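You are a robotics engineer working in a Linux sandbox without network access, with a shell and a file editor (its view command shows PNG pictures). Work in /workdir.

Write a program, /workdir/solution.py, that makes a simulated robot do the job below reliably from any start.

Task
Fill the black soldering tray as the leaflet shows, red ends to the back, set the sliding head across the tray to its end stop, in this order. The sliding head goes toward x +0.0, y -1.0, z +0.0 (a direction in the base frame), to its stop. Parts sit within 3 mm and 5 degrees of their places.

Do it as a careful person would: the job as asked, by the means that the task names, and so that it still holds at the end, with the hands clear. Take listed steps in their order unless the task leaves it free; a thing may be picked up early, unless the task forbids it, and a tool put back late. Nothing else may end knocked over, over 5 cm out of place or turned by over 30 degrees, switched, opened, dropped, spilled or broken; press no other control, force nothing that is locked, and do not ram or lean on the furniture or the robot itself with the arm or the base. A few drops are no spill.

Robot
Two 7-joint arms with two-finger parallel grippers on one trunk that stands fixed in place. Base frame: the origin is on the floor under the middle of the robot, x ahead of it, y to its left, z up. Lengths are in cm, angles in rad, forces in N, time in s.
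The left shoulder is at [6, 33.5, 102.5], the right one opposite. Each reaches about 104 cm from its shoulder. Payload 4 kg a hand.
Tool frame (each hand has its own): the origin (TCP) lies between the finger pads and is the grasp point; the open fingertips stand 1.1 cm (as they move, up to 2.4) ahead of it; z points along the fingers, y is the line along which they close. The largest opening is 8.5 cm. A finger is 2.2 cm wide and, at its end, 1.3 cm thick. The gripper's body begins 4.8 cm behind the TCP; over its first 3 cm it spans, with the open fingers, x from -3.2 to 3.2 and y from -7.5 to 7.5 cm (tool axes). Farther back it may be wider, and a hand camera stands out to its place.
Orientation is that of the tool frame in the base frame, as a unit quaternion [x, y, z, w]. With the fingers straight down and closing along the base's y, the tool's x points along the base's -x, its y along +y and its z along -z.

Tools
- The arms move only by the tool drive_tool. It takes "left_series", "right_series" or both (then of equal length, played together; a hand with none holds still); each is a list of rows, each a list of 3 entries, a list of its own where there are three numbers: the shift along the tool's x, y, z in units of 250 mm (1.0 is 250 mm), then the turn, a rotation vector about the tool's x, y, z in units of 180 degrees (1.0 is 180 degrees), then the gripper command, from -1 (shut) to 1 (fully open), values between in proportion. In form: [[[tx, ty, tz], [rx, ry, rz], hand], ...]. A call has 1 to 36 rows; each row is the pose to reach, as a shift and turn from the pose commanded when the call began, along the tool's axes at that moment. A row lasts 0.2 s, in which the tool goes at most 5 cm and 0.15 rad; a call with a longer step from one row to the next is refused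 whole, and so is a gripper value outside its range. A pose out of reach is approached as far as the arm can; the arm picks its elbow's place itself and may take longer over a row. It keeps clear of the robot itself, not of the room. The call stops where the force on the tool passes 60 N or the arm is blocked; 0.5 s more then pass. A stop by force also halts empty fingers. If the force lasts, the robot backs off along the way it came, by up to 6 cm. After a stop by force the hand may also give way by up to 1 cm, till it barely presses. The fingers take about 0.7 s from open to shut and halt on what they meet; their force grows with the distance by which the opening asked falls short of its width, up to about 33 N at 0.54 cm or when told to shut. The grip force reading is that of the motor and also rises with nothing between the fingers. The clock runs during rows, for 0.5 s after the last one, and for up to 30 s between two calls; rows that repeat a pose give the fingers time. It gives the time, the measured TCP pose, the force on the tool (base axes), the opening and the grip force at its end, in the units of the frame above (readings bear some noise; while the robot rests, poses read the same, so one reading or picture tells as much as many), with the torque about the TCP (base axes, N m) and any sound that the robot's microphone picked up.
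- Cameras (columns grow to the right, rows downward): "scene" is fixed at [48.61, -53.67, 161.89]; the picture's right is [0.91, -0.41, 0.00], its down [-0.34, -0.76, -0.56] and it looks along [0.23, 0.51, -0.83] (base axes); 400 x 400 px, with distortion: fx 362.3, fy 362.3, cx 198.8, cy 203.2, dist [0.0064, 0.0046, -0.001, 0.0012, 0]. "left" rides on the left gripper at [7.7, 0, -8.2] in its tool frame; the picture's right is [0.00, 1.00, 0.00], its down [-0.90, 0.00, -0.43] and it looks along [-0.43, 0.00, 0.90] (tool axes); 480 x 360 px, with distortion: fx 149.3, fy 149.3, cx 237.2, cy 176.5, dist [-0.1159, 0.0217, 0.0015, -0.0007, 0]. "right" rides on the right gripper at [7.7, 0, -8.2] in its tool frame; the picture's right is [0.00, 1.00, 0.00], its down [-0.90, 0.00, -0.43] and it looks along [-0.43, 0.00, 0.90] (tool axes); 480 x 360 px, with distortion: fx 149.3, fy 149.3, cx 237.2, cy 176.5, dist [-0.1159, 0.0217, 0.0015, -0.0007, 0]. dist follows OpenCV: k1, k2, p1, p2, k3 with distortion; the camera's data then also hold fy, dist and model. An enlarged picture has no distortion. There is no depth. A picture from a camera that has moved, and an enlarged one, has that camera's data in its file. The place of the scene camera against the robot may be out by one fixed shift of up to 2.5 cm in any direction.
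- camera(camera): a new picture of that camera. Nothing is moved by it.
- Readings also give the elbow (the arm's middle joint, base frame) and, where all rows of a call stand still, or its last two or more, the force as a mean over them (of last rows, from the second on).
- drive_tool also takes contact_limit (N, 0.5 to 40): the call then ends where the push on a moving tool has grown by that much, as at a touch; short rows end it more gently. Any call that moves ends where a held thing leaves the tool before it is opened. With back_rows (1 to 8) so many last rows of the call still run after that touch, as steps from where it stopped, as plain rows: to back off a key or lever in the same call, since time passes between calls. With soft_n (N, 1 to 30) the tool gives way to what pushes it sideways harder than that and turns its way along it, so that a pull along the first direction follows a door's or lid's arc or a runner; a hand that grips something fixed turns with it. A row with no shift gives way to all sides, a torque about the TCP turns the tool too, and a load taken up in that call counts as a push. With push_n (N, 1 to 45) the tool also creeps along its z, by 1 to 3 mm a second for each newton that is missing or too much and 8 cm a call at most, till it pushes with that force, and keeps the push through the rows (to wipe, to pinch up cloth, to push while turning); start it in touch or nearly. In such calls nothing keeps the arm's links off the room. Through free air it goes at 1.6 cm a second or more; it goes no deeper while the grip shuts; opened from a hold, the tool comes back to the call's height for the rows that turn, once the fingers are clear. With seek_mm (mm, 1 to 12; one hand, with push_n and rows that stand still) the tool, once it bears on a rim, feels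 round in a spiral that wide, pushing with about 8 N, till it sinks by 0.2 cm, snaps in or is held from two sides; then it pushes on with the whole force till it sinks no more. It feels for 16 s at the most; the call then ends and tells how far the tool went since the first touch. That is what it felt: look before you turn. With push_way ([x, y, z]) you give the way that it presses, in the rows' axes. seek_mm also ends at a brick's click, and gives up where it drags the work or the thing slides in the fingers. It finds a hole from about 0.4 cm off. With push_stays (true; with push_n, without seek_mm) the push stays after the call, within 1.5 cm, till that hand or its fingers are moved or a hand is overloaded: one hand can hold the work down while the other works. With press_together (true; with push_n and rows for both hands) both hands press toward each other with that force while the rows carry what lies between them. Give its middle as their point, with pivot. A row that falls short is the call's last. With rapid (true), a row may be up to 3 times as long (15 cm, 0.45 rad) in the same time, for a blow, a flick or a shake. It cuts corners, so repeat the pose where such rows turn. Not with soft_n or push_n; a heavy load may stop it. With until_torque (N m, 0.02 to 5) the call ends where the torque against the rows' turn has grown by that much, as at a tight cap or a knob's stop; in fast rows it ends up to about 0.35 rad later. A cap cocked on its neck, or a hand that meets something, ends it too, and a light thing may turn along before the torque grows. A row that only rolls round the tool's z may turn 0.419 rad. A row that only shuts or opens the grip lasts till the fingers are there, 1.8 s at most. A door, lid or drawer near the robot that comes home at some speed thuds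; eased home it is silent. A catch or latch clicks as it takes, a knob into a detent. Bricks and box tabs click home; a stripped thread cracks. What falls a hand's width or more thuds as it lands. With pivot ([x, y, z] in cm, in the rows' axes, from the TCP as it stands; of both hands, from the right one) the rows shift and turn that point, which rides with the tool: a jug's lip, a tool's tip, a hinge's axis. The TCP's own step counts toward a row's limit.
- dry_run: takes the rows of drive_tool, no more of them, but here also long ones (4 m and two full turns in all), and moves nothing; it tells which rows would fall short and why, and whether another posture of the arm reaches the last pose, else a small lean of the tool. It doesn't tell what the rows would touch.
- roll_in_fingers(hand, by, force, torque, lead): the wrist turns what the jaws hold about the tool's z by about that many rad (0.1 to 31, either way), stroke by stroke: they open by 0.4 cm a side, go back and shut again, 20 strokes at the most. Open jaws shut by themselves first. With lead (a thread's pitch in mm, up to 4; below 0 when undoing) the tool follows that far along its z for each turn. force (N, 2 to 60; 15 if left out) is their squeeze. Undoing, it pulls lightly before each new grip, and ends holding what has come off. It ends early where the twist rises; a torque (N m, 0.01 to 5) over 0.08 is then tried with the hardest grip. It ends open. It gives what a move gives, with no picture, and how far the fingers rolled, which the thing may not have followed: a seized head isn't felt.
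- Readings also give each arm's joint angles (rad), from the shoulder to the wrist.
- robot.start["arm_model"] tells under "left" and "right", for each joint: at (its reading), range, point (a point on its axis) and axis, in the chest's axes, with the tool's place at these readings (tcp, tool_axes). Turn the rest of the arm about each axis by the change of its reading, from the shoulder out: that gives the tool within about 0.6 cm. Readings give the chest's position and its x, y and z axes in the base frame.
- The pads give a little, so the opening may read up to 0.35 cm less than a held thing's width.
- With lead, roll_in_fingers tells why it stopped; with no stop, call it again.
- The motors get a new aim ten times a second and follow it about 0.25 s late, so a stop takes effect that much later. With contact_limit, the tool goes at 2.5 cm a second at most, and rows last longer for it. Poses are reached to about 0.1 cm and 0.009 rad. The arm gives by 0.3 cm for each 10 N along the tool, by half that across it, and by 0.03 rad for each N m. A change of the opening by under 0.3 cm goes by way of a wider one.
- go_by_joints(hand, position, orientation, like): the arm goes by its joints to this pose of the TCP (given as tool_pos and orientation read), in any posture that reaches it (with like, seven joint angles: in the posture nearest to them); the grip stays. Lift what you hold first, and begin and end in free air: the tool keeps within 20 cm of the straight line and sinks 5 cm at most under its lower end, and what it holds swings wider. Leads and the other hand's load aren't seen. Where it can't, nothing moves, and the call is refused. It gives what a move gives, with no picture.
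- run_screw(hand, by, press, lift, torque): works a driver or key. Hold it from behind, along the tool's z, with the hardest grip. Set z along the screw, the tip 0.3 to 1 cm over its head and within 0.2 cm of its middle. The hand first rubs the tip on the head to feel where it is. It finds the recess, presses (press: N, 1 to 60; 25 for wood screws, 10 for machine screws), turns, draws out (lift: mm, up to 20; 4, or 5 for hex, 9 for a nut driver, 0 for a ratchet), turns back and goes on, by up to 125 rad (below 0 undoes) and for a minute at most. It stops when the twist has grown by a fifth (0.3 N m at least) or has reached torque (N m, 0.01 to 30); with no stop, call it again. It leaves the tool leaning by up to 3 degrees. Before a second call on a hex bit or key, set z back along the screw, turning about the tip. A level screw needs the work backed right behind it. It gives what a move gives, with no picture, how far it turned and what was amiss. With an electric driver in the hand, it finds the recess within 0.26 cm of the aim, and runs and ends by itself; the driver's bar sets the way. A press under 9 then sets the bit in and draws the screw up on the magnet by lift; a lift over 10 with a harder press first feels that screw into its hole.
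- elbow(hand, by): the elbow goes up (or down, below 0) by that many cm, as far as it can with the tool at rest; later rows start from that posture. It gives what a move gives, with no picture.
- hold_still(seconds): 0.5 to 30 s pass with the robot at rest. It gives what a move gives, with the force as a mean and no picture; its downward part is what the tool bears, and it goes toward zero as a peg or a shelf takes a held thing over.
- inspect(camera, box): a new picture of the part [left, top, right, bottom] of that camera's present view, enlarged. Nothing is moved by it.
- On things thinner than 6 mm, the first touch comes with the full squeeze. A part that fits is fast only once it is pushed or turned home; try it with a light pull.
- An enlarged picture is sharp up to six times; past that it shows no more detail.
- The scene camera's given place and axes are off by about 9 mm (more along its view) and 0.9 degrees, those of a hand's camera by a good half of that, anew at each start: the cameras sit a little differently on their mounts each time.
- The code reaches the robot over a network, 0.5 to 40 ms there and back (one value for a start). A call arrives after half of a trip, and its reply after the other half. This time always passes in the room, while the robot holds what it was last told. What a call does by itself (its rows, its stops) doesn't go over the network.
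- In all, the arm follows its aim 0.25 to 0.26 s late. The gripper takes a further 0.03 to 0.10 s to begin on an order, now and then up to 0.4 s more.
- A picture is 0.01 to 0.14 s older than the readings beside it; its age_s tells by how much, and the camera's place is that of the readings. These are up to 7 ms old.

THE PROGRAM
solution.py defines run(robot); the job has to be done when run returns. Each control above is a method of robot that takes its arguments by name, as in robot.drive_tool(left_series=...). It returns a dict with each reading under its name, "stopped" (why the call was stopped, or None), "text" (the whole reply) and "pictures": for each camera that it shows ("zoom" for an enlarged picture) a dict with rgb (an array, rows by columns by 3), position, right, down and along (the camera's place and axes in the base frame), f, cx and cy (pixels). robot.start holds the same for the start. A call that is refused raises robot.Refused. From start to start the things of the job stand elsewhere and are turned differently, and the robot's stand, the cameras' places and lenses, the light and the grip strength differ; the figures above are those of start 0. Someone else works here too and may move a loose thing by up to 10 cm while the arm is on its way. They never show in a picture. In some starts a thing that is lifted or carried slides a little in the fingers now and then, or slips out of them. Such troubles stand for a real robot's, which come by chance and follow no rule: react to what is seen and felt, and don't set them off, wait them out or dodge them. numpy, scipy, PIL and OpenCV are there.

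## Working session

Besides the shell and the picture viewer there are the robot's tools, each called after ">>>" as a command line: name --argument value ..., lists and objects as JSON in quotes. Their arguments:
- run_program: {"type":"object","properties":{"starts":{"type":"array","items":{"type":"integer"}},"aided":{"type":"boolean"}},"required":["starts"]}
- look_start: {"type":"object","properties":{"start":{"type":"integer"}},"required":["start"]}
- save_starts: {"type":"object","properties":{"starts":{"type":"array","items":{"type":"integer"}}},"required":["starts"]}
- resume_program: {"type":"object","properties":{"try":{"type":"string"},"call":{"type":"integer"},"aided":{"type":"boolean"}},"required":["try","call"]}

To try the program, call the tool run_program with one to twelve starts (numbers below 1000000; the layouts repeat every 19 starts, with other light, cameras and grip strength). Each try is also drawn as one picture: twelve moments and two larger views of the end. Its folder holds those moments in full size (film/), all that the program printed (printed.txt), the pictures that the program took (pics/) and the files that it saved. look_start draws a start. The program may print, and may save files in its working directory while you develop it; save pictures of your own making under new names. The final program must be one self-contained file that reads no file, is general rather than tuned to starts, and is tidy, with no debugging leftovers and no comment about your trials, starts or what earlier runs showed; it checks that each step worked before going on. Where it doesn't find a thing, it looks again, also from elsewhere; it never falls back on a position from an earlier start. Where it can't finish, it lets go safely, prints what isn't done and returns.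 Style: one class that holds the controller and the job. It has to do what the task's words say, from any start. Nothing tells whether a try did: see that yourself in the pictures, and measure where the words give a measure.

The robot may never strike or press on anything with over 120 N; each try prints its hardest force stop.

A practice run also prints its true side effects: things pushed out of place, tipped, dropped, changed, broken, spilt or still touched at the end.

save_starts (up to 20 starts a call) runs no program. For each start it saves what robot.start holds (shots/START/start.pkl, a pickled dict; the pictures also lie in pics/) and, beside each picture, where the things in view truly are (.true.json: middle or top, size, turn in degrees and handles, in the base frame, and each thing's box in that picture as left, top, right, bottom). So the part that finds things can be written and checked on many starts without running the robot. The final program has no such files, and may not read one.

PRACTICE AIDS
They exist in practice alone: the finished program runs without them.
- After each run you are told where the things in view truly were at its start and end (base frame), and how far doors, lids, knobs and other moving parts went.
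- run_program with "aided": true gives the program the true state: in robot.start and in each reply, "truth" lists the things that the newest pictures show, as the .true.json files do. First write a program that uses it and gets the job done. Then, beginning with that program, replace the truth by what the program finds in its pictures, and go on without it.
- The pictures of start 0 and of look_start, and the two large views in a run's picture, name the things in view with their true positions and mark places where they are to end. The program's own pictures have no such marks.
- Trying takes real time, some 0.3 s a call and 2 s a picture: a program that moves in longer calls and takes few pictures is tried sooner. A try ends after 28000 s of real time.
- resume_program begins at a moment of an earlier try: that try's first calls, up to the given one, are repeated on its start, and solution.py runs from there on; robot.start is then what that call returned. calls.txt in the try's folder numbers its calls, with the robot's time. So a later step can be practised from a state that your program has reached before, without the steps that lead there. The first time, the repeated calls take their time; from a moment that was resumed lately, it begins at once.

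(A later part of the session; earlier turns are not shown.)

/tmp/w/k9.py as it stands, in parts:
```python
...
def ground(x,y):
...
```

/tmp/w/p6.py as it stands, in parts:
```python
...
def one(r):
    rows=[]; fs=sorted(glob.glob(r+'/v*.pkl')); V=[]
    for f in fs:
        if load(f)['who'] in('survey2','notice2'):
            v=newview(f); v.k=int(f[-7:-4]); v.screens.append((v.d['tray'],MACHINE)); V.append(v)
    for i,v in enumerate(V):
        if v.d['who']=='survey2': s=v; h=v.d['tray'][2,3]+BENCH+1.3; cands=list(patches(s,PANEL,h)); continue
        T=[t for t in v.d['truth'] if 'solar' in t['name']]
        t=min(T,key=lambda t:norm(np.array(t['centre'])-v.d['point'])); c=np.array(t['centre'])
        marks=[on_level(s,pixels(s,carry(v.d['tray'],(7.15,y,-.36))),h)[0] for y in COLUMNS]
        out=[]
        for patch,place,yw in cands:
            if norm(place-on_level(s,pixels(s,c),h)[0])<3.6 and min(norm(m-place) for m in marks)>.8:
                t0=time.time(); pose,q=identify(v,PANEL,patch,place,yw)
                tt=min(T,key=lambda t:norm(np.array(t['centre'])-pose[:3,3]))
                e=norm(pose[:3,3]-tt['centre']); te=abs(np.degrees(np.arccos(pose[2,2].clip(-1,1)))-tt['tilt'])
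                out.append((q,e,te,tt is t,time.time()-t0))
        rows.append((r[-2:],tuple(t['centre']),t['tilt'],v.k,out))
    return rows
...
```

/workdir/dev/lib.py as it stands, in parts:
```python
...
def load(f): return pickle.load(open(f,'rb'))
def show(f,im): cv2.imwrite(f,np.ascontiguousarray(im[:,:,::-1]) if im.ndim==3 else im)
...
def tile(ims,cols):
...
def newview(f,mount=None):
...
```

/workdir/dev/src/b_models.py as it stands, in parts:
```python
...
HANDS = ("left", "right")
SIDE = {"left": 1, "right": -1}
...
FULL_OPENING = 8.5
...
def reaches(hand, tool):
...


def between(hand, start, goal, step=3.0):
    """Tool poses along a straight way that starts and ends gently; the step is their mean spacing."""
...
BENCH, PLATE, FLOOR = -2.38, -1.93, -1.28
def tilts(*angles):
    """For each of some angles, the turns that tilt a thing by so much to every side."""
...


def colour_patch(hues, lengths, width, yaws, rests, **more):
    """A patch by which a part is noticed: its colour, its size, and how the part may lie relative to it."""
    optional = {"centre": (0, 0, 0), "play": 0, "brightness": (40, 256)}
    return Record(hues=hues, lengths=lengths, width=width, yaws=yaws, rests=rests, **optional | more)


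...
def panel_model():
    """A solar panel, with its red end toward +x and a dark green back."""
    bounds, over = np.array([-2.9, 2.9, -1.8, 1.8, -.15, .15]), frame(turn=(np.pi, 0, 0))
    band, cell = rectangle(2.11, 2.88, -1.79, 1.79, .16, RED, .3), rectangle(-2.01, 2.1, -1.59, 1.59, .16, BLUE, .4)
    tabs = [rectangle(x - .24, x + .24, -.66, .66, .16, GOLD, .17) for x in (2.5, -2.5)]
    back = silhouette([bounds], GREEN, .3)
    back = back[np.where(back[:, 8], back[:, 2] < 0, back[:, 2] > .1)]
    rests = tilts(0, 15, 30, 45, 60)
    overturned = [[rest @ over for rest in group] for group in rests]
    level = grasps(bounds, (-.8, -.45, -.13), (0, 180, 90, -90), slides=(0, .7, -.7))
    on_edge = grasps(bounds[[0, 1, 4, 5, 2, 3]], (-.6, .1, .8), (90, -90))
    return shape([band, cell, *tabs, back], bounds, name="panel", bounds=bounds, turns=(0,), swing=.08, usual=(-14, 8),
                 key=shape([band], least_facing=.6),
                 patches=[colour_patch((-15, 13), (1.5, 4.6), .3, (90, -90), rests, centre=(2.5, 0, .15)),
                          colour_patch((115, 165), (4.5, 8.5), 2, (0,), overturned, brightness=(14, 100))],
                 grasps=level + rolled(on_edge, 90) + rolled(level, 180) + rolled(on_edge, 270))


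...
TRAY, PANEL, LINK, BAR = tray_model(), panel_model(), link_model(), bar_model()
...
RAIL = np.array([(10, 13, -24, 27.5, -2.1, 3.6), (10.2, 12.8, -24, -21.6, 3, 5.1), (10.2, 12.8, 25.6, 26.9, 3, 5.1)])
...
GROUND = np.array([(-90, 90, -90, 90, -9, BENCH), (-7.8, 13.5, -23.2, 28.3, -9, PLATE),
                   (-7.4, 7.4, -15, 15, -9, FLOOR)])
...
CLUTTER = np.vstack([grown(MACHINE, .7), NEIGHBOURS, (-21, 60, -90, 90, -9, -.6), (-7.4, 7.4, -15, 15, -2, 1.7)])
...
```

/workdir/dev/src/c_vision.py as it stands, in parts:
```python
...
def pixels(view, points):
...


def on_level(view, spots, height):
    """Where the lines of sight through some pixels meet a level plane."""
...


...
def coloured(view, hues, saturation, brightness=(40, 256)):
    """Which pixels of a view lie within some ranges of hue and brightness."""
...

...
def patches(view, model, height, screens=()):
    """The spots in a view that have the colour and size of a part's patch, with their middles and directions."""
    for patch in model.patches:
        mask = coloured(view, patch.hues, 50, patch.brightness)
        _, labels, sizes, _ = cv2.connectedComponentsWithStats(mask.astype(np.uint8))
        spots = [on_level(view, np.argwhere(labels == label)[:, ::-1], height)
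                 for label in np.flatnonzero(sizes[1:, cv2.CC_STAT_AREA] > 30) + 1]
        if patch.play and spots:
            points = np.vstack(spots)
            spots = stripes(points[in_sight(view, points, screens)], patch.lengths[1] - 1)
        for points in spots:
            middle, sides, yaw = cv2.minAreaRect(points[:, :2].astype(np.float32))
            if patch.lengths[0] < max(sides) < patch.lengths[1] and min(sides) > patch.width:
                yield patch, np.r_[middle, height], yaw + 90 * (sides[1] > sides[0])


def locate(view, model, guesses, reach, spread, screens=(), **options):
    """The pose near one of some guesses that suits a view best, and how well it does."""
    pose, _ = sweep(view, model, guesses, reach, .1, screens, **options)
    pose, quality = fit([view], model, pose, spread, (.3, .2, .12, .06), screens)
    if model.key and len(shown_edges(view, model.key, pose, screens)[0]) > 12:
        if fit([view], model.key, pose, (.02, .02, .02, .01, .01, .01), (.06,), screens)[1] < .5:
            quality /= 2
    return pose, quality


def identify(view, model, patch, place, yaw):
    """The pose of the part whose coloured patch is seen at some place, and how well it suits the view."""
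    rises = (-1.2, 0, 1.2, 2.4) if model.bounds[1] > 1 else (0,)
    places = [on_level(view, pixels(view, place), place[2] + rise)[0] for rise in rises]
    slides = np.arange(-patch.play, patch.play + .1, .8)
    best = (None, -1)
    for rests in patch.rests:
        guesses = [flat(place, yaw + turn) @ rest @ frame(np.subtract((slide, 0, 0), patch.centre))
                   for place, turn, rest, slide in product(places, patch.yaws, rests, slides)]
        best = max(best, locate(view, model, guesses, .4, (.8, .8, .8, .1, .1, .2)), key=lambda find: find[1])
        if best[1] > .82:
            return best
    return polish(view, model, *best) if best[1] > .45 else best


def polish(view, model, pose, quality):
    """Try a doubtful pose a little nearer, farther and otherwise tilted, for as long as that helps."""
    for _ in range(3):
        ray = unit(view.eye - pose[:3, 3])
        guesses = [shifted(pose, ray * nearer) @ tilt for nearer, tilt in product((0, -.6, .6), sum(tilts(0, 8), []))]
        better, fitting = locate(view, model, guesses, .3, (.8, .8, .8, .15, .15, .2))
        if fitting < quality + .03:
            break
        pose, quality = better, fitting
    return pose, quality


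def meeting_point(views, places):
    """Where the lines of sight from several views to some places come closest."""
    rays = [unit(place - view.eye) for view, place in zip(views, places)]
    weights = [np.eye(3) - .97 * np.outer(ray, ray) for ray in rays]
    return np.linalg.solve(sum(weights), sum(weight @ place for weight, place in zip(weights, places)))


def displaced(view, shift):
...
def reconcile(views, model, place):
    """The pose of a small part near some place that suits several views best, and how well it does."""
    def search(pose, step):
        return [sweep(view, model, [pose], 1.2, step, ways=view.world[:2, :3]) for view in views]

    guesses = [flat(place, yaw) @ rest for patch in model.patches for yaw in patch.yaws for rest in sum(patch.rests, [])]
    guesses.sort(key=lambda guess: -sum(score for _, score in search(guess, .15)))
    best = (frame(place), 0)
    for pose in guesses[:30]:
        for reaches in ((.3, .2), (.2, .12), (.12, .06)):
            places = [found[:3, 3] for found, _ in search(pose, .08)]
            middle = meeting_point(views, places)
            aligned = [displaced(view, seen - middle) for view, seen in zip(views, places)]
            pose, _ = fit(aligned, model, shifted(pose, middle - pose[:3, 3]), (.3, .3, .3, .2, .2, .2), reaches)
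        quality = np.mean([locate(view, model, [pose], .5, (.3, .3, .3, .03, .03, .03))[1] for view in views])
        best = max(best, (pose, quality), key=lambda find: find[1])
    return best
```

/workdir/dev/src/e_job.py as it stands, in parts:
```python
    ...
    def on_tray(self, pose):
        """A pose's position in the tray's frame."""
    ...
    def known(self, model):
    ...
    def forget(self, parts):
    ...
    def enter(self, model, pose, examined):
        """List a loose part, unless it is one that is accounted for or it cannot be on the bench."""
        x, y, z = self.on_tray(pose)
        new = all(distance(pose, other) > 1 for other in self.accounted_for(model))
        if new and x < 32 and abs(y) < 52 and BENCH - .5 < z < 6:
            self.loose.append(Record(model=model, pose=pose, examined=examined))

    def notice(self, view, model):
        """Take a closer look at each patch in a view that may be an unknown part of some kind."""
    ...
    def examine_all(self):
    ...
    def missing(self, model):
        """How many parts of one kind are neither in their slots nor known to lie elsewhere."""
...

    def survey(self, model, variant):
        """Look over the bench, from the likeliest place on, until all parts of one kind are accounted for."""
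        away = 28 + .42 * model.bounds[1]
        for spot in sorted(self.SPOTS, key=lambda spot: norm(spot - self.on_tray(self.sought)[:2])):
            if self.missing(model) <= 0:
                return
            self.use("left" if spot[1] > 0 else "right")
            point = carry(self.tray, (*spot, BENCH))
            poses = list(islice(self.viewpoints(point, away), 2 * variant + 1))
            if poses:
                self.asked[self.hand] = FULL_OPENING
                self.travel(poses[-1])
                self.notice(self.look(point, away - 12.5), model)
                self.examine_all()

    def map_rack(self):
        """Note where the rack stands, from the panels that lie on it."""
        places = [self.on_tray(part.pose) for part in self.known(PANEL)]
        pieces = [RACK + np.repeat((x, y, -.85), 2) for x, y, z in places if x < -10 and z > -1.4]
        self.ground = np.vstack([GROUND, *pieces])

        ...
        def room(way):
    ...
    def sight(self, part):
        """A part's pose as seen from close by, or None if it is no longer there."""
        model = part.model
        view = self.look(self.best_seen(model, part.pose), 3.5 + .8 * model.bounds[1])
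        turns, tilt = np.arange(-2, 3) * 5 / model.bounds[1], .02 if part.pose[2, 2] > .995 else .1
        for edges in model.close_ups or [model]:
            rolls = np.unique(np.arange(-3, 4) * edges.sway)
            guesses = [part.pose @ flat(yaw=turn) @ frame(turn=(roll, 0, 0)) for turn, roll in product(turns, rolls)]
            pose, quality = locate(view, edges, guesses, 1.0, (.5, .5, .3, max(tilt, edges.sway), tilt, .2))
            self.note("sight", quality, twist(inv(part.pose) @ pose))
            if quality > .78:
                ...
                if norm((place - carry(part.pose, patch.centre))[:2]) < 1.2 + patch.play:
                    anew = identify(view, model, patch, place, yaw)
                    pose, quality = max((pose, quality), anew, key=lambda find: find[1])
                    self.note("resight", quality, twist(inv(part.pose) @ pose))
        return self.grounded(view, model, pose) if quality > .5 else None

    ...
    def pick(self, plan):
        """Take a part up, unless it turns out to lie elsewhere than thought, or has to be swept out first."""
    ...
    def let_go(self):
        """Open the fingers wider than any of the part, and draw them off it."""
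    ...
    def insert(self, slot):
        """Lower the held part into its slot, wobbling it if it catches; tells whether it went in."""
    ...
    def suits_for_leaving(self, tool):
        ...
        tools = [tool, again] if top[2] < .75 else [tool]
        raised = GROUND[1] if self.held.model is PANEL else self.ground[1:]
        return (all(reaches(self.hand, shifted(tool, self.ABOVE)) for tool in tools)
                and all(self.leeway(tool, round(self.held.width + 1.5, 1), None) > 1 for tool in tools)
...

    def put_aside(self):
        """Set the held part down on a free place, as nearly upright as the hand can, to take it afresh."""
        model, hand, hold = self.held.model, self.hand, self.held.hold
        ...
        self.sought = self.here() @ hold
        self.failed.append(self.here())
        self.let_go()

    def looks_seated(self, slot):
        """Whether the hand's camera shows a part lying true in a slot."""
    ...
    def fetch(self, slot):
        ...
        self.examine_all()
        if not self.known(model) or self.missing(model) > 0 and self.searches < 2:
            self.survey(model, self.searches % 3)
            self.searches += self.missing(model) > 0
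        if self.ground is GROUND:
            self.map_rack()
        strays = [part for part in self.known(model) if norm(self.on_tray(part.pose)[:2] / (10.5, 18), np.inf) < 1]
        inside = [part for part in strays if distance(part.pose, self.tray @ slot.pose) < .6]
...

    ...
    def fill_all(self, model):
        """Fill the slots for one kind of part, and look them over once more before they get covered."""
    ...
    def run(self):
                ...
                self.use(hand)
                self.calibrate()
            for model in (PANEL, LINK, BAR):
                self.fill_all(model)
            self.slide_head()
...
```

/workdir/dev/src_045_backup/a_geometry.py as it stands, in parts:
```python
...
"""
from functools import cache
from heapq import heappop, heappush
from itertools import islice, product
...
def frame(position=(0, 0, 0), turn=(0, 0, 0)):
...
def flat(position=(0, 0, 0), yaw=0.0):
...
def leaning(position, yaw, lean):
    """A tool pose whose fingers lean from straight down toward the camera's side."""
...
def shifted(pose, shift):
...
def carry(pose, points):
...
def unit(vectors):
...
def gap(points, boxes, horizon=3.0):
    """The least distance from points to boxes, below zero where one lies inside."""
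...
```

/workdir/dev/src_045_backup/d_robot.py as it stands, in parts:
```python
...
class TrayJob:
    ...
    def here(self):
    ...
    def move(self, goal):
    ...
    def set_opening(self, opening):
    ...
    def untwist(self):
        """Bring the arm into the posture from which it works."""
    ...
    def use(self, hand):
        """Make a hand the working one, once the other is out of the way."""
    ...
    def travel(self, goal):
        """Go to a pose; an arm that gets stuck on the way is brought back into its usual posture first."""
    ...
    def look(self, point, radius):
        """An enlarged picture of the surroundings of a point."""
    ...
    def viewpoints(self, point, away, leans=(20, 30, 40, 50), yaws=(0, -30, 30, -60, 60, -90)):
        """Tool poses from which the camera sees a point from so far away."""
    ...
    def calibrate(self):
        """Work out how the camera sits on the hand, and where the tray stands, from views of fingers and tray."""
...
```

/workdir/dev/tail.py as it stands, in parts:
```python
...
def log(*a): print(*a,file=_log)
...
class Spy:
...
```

View /tmp/w/a.png

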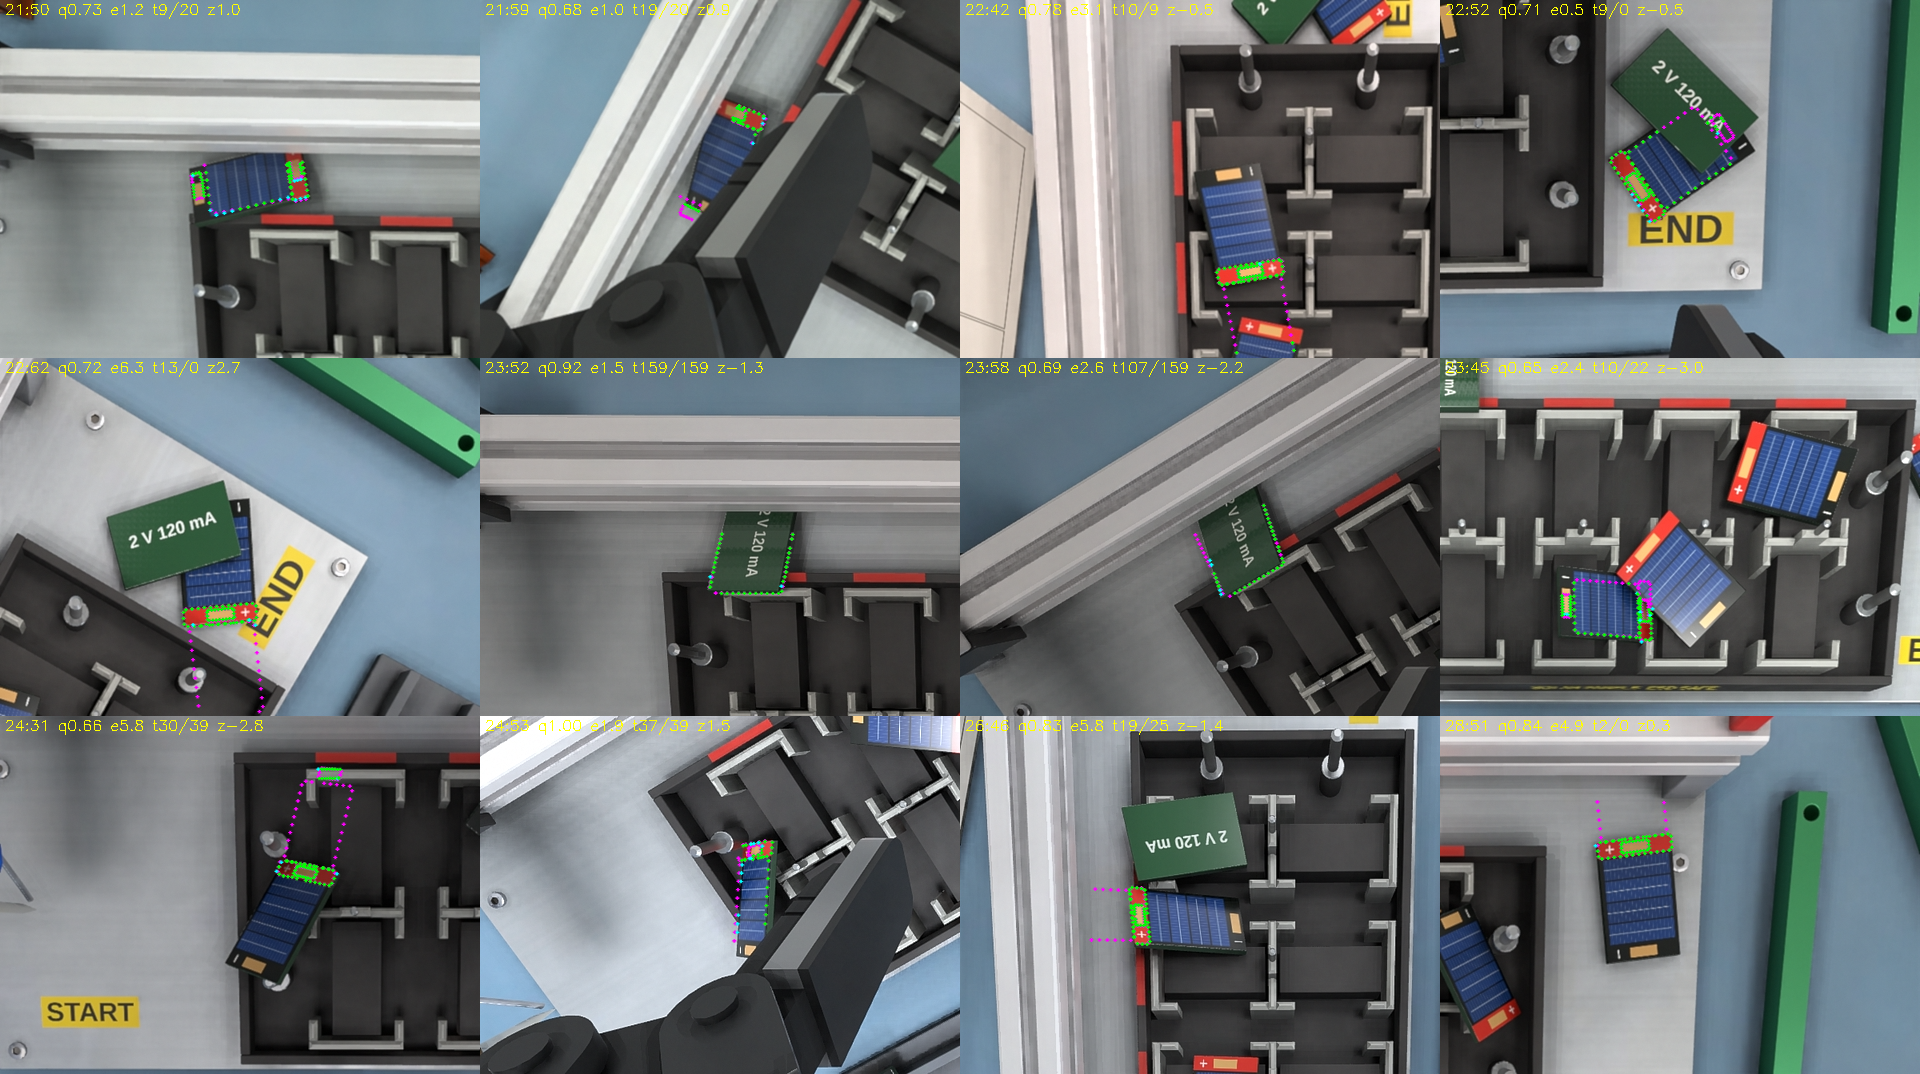

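```bash
cd /workdir; cat > /tmp/w/p8.py <<'E'
exec(open('/workdir/dev/lib.py').read())
import glob
ims=[]
for r in sorted(glob.glob('/workdir/runs/046_*')):
    fs=[f for f in sorted(glob.glob(r+'/v*.pkl')) if load(f)['who'] in('survey2','survey')]
    for f in (fs[0],fs[-4]):
        v=newview(f); m=coloured(v,(210,245),70); im=v.rgb.copy(); im[m]=(255,0,255); m2=coloured(v,(115,165),50,(14,125)); im[m2]=(255,255,0); ims.append(im[40:330])
show('/tmp/w/a.png',tile(ims,4))
E
python3 /tmp/w/p8.py
```

```text
(no output)
```

View /tmp/w/a.png

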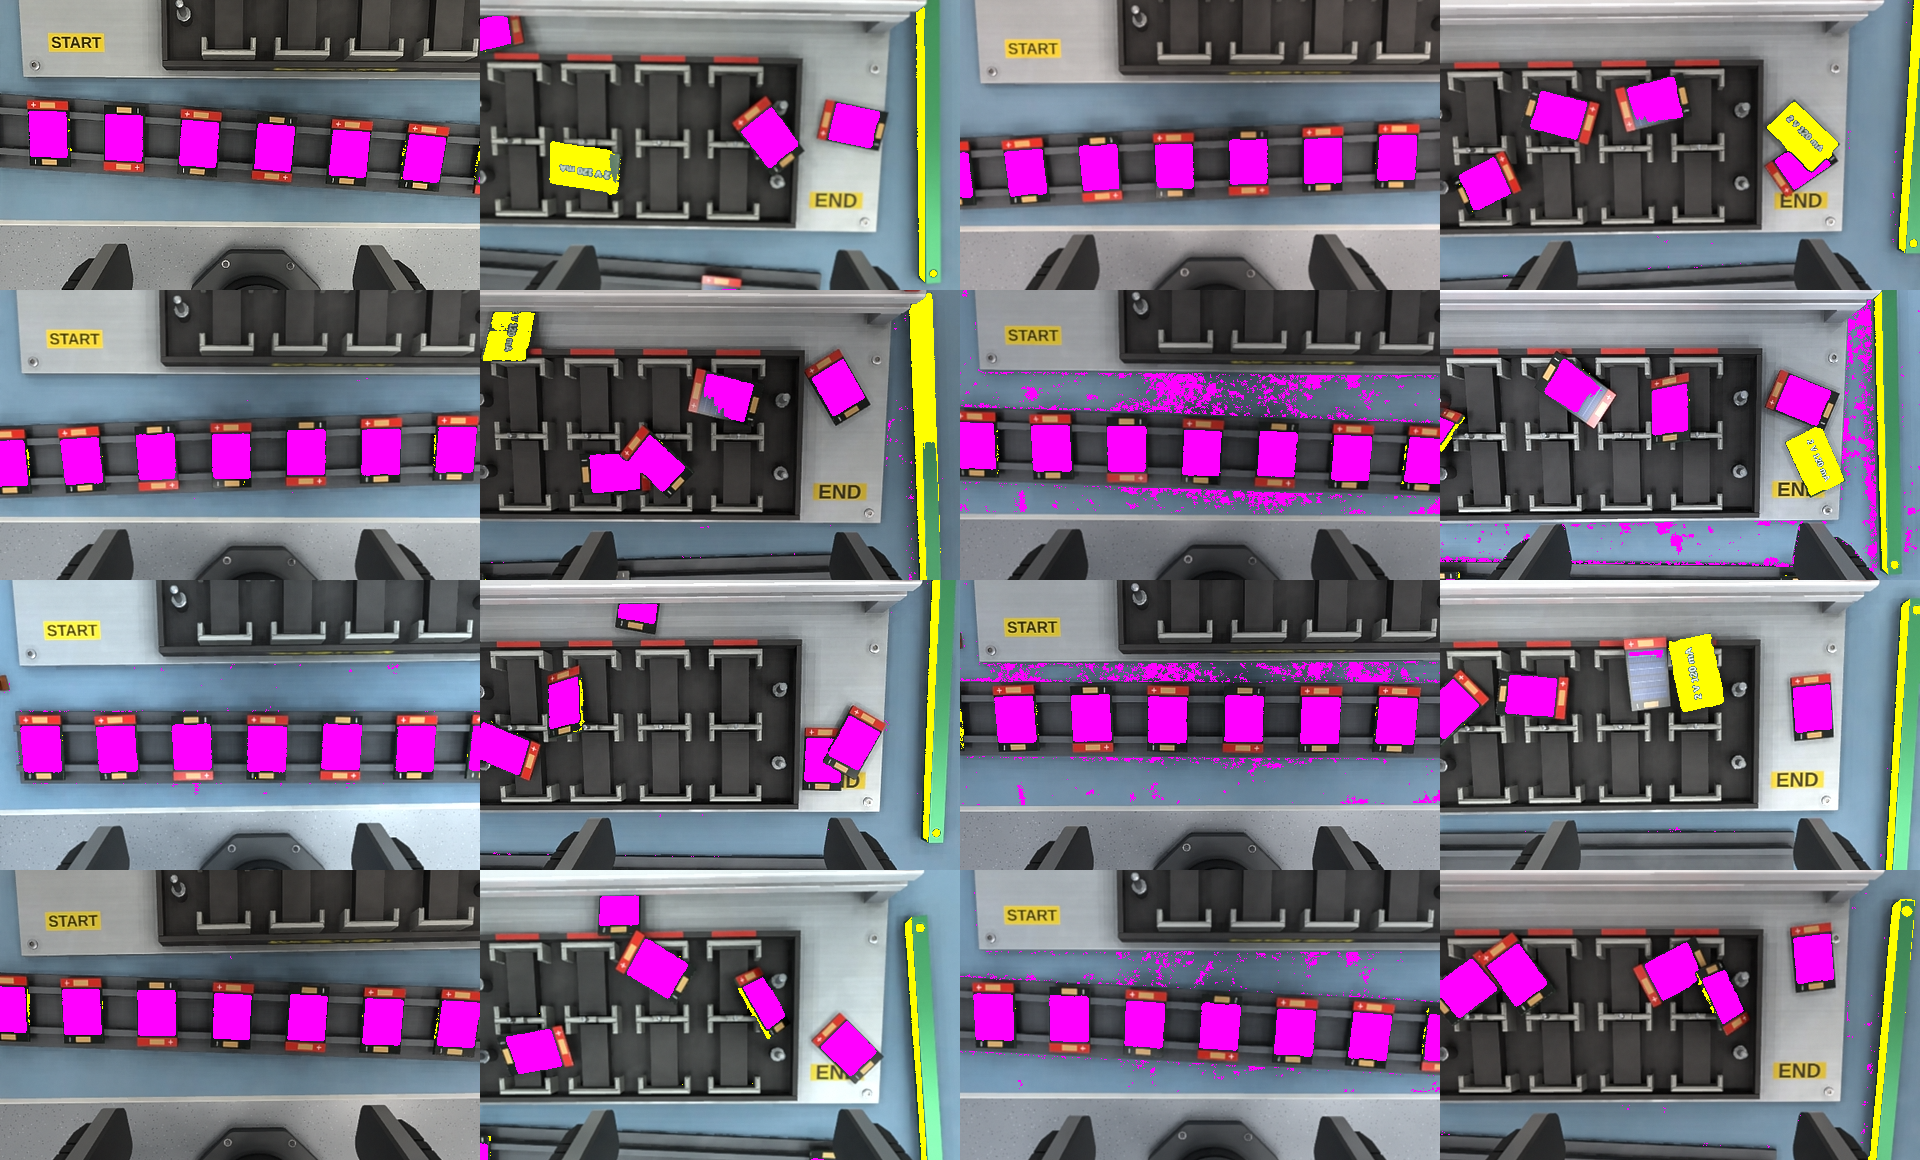

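```bash
cd /workdir; cat > /tmp/w/e47.py <<'E'
import sys; sys.path.insert(0,'/tmp/w'); from ed import *
B,C,D,J='b_models.py','c_vision.py','d_robot.py','e_job.py'
sub(B,'''"play": 0, "brightness": (40, 256)}''','''"play": 0, "saturation": 50, "brightness": (40, 256)}''')
sub(B,'''                 patches=[colour_patch((-15, 13), (1.5, 4.6), .3, (90, -90), rests, centre=(2.5, 0, .15)),
                          colour_patch((115, 165), (4.5, 8.5), 2, (0,), overturned, brightness=(14, 100))],
''','''                 patches=[colour_patch((213, 245), (2.9, 6), 1.2, (0, 180, 90, -90), rests, saturation=105),
                          colour_patch((-15, 13), (2.4, 4.6), .3, (90, -90), rests, centre=(2.5, 0, .15)),
                          colour_patch((115, 165), (4.5, 8.5), 2, (0,), overturned, brightness=(14, 125))],
''')
sub(C,'coloured(view, patch.hues, 50, patch.brightness)','coloured(view, patch.hues, patch.saturation, patch.brightness)')
E
python3 /tmp/w/e47.py
python3 - <<'E'
s=open('/tmp/w/p6.py').read()
s=s.replace("""            if norm(place-on_level(s,pixels(s,c),h)[0])<3.6 and min(norm(m-place) for m in marks)>.8:
""","""            if norm(place-on_level(s,pixels(s,c),h)[0])<(3.2 if patch.centre[0] else 1.8) and min(norm(m-place) for m in marks)>.8 and not any(o[0]>.65 for o in out):
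""")
open('/tmp/w/p6.py','w').write(s)
E
time python3 /tmp/w/p6.py -v
```

```text
('21', (68, 2, 76), 170) oo-(40)ooooo
('21', (80, 10, 76), 20) X(33:0.82,0.1,11)ooX(50:0.73,1.2,11)X(59:0.84,0.5,10)
('21', (72, -22, 75), 0) ooo-(65)
('22', (73, 0, 76), 10) X(32:0.69,2.0,31)ooooo
('22', (69, -21, 75), 0) -(38)ooX(62:0.72,6.3,13)o
('23', (79, 8, 76), 160) ...X(52:0.92,1.5,0)X(58:0.69,2.6,52).
('24', (70, 11, 77), 40) oooo-(53)
('25', (69, 9, 77), 10) oo-(40)ooo
('25', (73, 3, 76), 25) oooooX(60:0.90,2.0,4)
('25', (68, -20, 75), 0) X(37:0.75,3.2,16)ooo
('28', (73, 8, 76), 5) ooooo-(64)
{'o': 186, 'X': 9, '-': 6, '.': 15} 0.6397304105532677 3.4120559692382812
real	1m21.830s
user	2m17.756s
sys	0m1.041s
```

```bash
cd /workdir; python3 - <<'E'
import pickle,numpy as np
rows=pickle.load(open('/tmp/w/rows.pkl','rb'))
g=[o[0] for r in rows for o in r[4] if o[1]<.8 and o[2]<8 and o[0]>.65]
print(np.histogram(g,np.arange(.65,1.051,.05)))
e=[o[1] for r in rows for o in r[4] if o[1]<.8 and o[2]<8 and o[0]>.65]; print(np.percentile(e,(50,90,99)))
s=open('/tmp/w/p7.py').read()
s=s.replace("<3.6 and","<(3.2 if patch.centre[0] else 1.8) and"); open('/tmp/w/p7.py','w').write(s)
E
python3 /tmp/w/p7.py 22:32 25:60 21:40 21:65 25:40 28:64 21:33 24:53
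```

```text
(array([  8,   2,   2,   9,  17,  14, 134,   0]), array([0.65, 0.7 , 0.75, 0.8 , 0.85, 0.9 , 0.95, 1.  , 1.05]))
[0.15299324 0.37575259 0.64801883]
```

View /tmp/w/a.png

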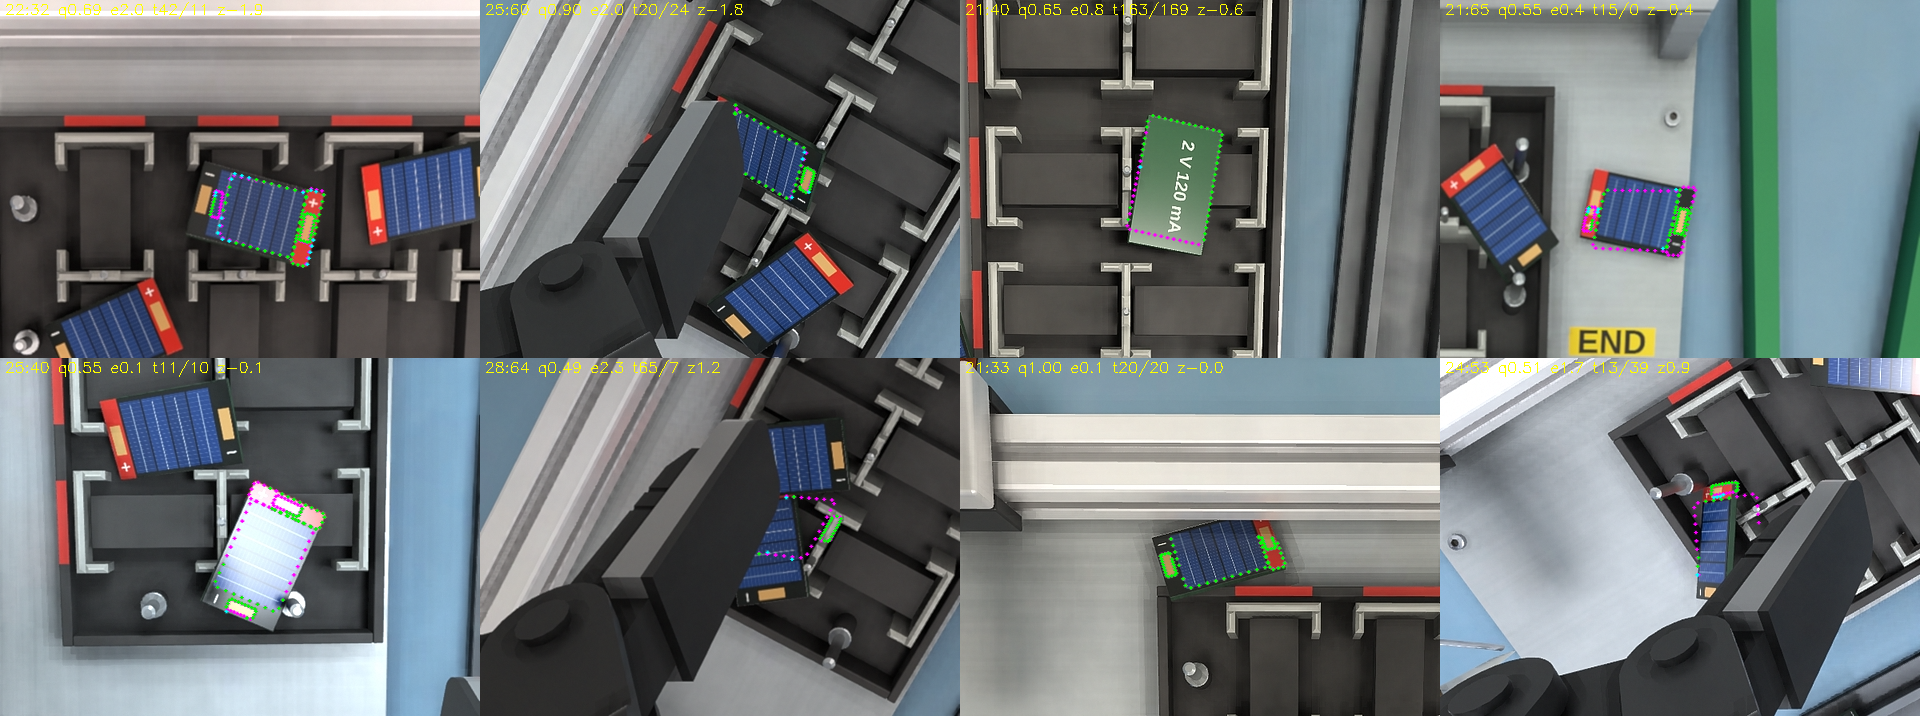

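```bash
cd /workdir; cat > /tmp/w/e48.py <<'E'
import sys; sys.path.insert(0,'/tmp/w'); from ed import *
B,C,D,J='b_models.py','c_vision.py','d_robot.py','e_job.py'
sub(B,'''"play": 0, "saturation": 50,''','''"play": 0, "reach": .4, "saturation": 50,''')
sub(B,'''rests, saturation=105),''','''rests, reach=.8, saturation=105),''')
sub(B,'''overturned, brightness=(14, 125))],''','''overturned, reach=.8, brightness=(14, 125))],''')
sub(C,'''        best = max(best, locate(view, model, guesses, .4, (.8, .8, .8, .1, .1, .2)), key=lambda find: find[1])
''','''        best = max(best, locate(view, model, guesses, patch.reach, (.8, .8, .8, .1, .1, .2)), key=lambda find: find[1])
''')
E
python3 /tmp/w/e48.py; time python3 /tmp/w/p6.py -v
```

```text
('21', (80, 10, 76), 20) X(33:0.82,0.1,11)ooX(50:0.73,1.2,11)X(59:0.68,1.0,1)
('21', (72, -22, 75), 0) ooo-(65)
('22', (69, -21, 75), 0) -(38)ooX(62:0.72,6.3,13)o
('23', (79, 8, 76), 160) ...X(52:0.79,3.2,14)X(58:0.69,2.6,52).
('24', (70, 11, 77), 40) oooo-(53)
('25', (69, 9, 77), 10) oo-(40)ooo
('25', (73, 3, 76), 25) oooooX(60:0.90,2.0,4)
('26', (75, -7, 76), 25) X(36:0.77,0.6,50)oo...
('27', (80, -2, 76), 15) oooX(50:0.87,1.4,10)oo
('28', (73, 8, 76), 5) oooooX(64:0.74,0.2,59)
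{'o': 187, 'X': 10, '-': 4, '.': 15} 0.7937281051891272 4.532233715057373
real	1m43.803s
user	2m53.334s
sys	0m0.687s
```

```bash
cd /workdir; cat > /tmp/w/e49.py <<'E'
import sys; sys.path.insert(0,'/tmp/w'); from ed import *
B,C,D,J='b_models.py','c_vision.py','d_robot.py','e_job.py'
between(C,'def polish(','def meeting_point(','''def polish(view, model, pose, quality):
    """Try a doubtful pose a little nearer, farther and otherwise tilted, for as long as that helps.

    A flat part looks much the same when it is tilted the opposite way, so that is tried too.
    """
    for _ in range(3):
        ray = unit(view.eye - pose[:3, 3])
        opposite = pose @ frame(turn=np.pi * ray @ pose[:3, :3]) @ flat(yaw=180)
        finds = []
        for start in [pose, opposite] if model is PANEL else [pose]:
            guesses = [shifted(start, ray * step) @ tilt for step, tilt in product((0, -.6, .6), sum(tilts(0, 8), []))]
            finds.append(locate(view, model, guesses, .3, (.8, .8, .8, .15, .15, .2)))
        if best_of(finds)[1] < quality + .03:
            break
        pose, quality = best_of(finds)
    return pose, quality


''')
sub(C,'''def locate(view''','''def best_of(finds):
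    """The best of some poses, each given with its quality."""
    return max(finds, key=lambda find: find[1])


def locate(view''')
sub(C,'''        best = max(best, locate(view, model, guesses, patch.reach, (.8, .8, .8, .1, .1, .2)), key=lambda find: find[1])
''','''        best = best_of([best, locate(view, model, guesses, patch.reach, (.8, .8, .8, .1, .1, .2))])
''')
sub(C,'''        best = max(best, (pose, quality), key=lambda find: find[1])
''','''        best = best_of([best, (pose, quality)])
''')
sub(C,'''    guesses = [flat(place, yaw) @ rest for patch in model.patches for yaw in patch.yaws for rest in sum(patch.rests, [])]
''','''    patch = model.patches[0]
    guesses = [flat(place, yaw) @ rest for yaw, rest in product(patch.yaws, sum(patch.rests, []))]
''')
sub(J,'''                    anew = identify(view, model, patch, place, yaw)
                    pose, quality = max((pose, quality), anew, key=lambda find: find[1])
''','''                    pose, quality = best_of([(pose, quality), identify(view, model, patch, place, yaw)])
''')
# listing
sub(J,'''        if new and x < 32 and abs(y) < 52 and BENCH - .5 < z < 6:
''','''        if new and x < 32 and abs(y) < 52 and BENCH - .5 < z < 6 and gap(np.array([[x, y, 0]]), RAIL) > 0:
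''')
sub(J,'''unless it is one that is accounted for or it cannot be on the bench."""''','''unless it is accounted for already or cannot be where it seems to be."""''')
# surveys
sub(J,'''    def survey(self, model, variant):
        """Look over the bench, from the likeliest place on, until all parts of one kind are accounted for."""
        away = 28 + .42 * model.bounds[1]
        for spot in sorted(self.SPOTS, key=lambda spot: norm(spot - self.on_tray(self.sought)[:2])):
''','''    def survey(self, model, likeliest):
        """Look over the bench, from the likeliest place on, until all parts of one kind are accounted for.

        After a fruitless search, the next one looks from other sides.
        """
        away, variant = 28 + .42 * model.bounds[1], self.searches % 3
        for spot in sorted(self.SPOTS, key=lambda spot: norm(np.subtract(spot, likeliest))):
''')
sub(J,'''        if not self.known(model) or self.missing(model) > 0 and self.searches < 2:
            self.survey(model, self.searches % 3)
            self.searches += self.missing(model) > 0
        if self.ground is GROUND:
            self.map_rack()
''','''        self.survey(model, self.on_tray(self.sought)[:2])
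        self.searches += self.missing(model) > 0
        if self.ground is GROUND:
            self.map_rack()
        if any(part.pose[2, 2] < .9 for part in self.known(model)):
            self.take_stock()
''')
sub(J,'''    def map_rack(self):''','''    def take_stock(self):
        """Find the parts whose turn is yet to come, so that nothing will be set down on them."""
        for model in (LINK, BAR):
            self.survey(model, model.usual)

    def map_rack(self):''')
sub(J,'''        raised = GROUND[1] if self.held.model is PANEL else self.ground[1:]
''','''        raised = GROUND[1] if self.held.model is PANEL and top[2] > .9 else self.ground[1:]
''')
sub(J,'''        self.failed.append(self.here())
        self.let_go()
''','''        self.failed.append(self.here())
        self.forget(self.known(model))
        self.let_go()
''')
sub(J,'''as nearly upright as the hand can, to take it afresh."""''','''as nearly upright as the hand can, to seek and take it afresh."""''')
E
python3 /tmp/w/e49.py; time python3 /tmp/w/p6.py -v; grep -n "searches" dev/src/*.py
```

```text
('21', (80, 10, 76), 20) X(33:0.82,0.1,11)ooX(50:0.73,1.2,11)X(59:0.68,1.0,1)
('21', (72, -22, 75), 0) ooo-(65)
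('22', (69, -21, 75), 0) -(38)ooX(62:0.72,6.3,13)o
('23', (79, 8, 76), 160) ...X(52:0.80,2.0,88)X(58:0.88,2.7,8).
('24', (70, 11, 77), 40) oooo-(53)
('25', (69, 9, 77), 10) oo-(40)ooo
('25', (73, 3, 76), 25) oooooX(60:0.90,2.0,4)
('27', (80, -2, 76), 15) oooX(50:0.87,1.4,10)oo
{'o': 189, 'X': 8, '-': 4, '.': 15} 0.9112572715613261 5.511774063110352
dev/src/d_robot.py:25:        self.ground, self.searches = GROUND, 0
dev/src/e_job.py:93:        away, variant = 28 + .42 * model.bounds[1], self.searches % 3
dev/src/e_job.py:450:        self.searches += self.missing(model) > 0
dev/src/e_job.py:464:            self.searches += 1
dev/src/e_job.py:470:        self.sought, self.searches = self.tray @ flat((*slot.model.usual, 0)), 0
real	2m0.133s
user	3m18.512s
sys	0m0.662s
```

```bash
cd /workdir; cat > /tmp/w/e50.py <<'E'
import sys; sys.path.insert(0,'/tmp/w'); from ed import *
B,C,D,J='b_models.py','c_vision.py','d_robot.py','e_job.py'
sub(J,'''        if self.ground is GROUND:
            self.map_rack()
        if any(part.pose[2, 2] < .9 for part in self.known(model)):
            self.take_stock()
''','')
between(J,'    def take_stock(self):','''        places = [self.on_tray(part.pose) for part in self.known(PANEL)]''','''    def take_stock(self):
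        """Find all loose parts, and note where the rack stands from the panels that lie on it."""
        for model in (BAR, LINK, PANEL):
            self.survey(model, model.usual)
''')
sub(J,'''                self.calibrate()
''','''                self.calibrate()
            self.take_stock()
''')
sub(J,'''        self.survey(model, self.on_tray(self.sought)[:2])
''','''        self.survey(model, self.on_tray(self.sought)[:2])
''')
E
python3 /tmp/w/e50.py; sed -n 85,118p dev/src/e_job.py; sed -n 438,485p dev/src/e_job.py
```

```text
        """How many parts of one kind are neither in their slots nor known to lie elsewhere."""
        return sum(slot.model is model for slot in self.slots) - len(self.accounted_for(model))

    def survey(self, model, likeliest):
        """Look over the bench, from the likeliest place on, until all parts of one kind are accounted for.

        After a fruitless search, the next one looks from other sides.
        """
        away, variant = 28 + .42 * model.bounds[1], self.searches % 3
        for spot in sorted(self.SPOTS, key=lambda spot: norm(np.subtract(spot, likeliest))):
            if self.missing(model) <= 0:
                return
            self.use("left" if spot[1] > 0 else "right")
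            point = carry(self.tray, (*spot, BENCH))
            poses = list(islice(self.viewpoints(point, away), 2 * variant + 1))
            if poses:
                self.asked[self.hand] = FULL_OPENING
                self.travel(poses[-1])
                self.notice(self.look(point, away - 12.5), model)
                self.examine_all()

    def take_stock(self):
        """Find all loose parts, and note where the rack stands from the panels that lie on it."""
        for model in (BAR, LINK, PANEL):
            self.survey(model, model.usual)
        places = [self.on_tray(part.pose) for part in self.known(PANEL)]
        pieces = [RACK + np.repeat((x, y, -.85), 2) for x, y, z in places if x < -10 and z > -1.4]
        self.ground = np.vstack([GROUND, *pieces])

    # ------------------------------------------------------------ choosing a part and a grasp

    def wrist_turn(self, hand, start, goal):
        return np.degrees(abs(attitude(hand, goal) - attitude(hand, start))[2])

            if self.looks_seated(slot):
                return True
        return False

    def fetch(self, slot):
        """Look for parts that suit a slot, as far as need be, and take one up; strays on the tray come first."""
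        model = slot.model
        self.examine_all()
        self.survey(model, self.on_tray(self.sought)[:2])
        self.searches += self.missing(model) > 0
        strays = [part for part in self.known(model) if norm(self.on_tray(part.pose)[:2] / (10.5, 18), np.inf) < 1]
        inside = [part for part in strays if distance(part.pose, self.tray @ slot.pose) < .6]
        if inside and self.is_seated(slot):
            slot.filled = True
            self.forget(inside)
            return
        plan = self.plan(slot, strays) or self.plan(slot, self.known(model))
        if plan is None:
            self.forget(self.known(model))
            self.searches += 1
        else:
            self.pick(plan)

    def fill(self, slot):
        """Get a part into a slot, starting over after any mishap."""
        self.sought, self.searches = self.tray @ flat((*slot.model.usual, 0)), 0
        for _ in range(20):
            try:
                if not self.held:
                    self.fetch(slot)
                if self.held and slot.model is BAR and self.held.width < BAR.narrow:
                    self.hand_over(slot)
                if self.held and self.insert(slot):
                    self.sought = self.here()
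                    slot.filled = self.is_seated(slot)
                elif self.held:
                    self.put_aside()
            except Mishap as mishap:
                self.note("MISHAP", mishap)
                self.sought = self.here()
                self.withdraw()
            if slot.filled:
                return
        raise Mishap(f"a {slot.model.name} would not go into its place")

    def fill_all(self, model):
        """Fill the slots for one kind of part, and look them over once more before they get covered."""
        slots = [slot for slot in self.slots if slot.model is model]
```

```bash
cd /workdir; cat > /tmp/w/e51.py <<'E'
import sys; sys.path.insert(0,'/tmp/w'); from ed import *
B,C,D,J='b_models.py','c_vision.py','d_robot.py','e_job.py'
between(J,'''            self.use("left" if spot[1] > 0 else "right")
''','    def take_stock','''            with suppress(Mishap):
                self.use("left" if spot[1] > 0 else "right")
                point = carry(self.tray, (*spot, BENCH))
                poses = list(islice(self.viewpoints(point, away), 2 * variant + 1))
                if poses:
                    self.asked[self.hand] = FULL_OPENING
                    self.travel(poses[-1])
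                    self.notice(self.look(point, away - 12.5), model)
                    self.examine_all()

''')
sub('a_geometry.py','from functools import cache\n','from contextlib import suppress\nfrom functools import cache\n')
E
python3 /tmp/w/e51.py
cat > dev/t_flip.py <<'E'
class Flip(Dev):
    def go(s):
        rng=np.random.default_rng(int(abs(s.robot.start['left_tool_pos'][0]*1000+s.robot.start['left_tool_pos'][1]*77777)))
        for s.hand in HANDS: s.untwist()
        for hand in HANDS[::-1]: s.use(hand); s.calibrate()
        s.take_stock()
        log('# STOCK',[(p.model.name,p.pose[:3,3].round(1).tolist(),round(np.degrees(np.arccos(min(1,p.pose[2,2]))))) for p in s.loose])
        full=PANEL.grasps
        for x,y in ((0,7),(0,-7) if rng.random()<.6 else (0,-19.5)):
            try:
                hand='left' if y>0 else 'right'
                PANEL.grasps=[g for g in full if g.up[2]>.9 and g.width<4 and g.tool[2,0]>.74]
                plan=s.plan(s.slots[1 if y>0 else 2],s.known(PANEL),(hand,))
                PANEL.grasps=full
                s.pick(plan)
                if not s.held: continue
                for _ in range(300):
                    tool=leaning(carry(s.tray,(x+rng.uniform(-4,3),y+rng.uniform(-3,3)*(abs(y)<15),rng.uniform(3,6.5))),rng.uniform(-190,-80)*SIDE[hand],rng.uniform(-56,-46))
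                    if reaches(hand,tool) and s.room(tool,CLUTTER)>1.1: break
                s.travel(tool); s.held=None; s.set_opening(4.9); s.set_opening(8.5); s.move(shifted(s.here(),(0,0,4)))
            except Mishap as m: log('# MISHAP',m)
        s.look(s.tray[:3,3],20)
        log('# TRUTH',[(t['centre'],t['tilt']) for t in s.robot.truth if 'solar' in t['name'] and t['centre'][0]>61])
        try: s.fill_all(PANEL); print('ok')
        except Mishap as m: print('NOT DONE',m); log('NOT DONE',m)
def run(robot):
    Flip(Spy(robot)).go()
E
dev/build.sh t_flip.py
```

```text
1643 solution.py
```

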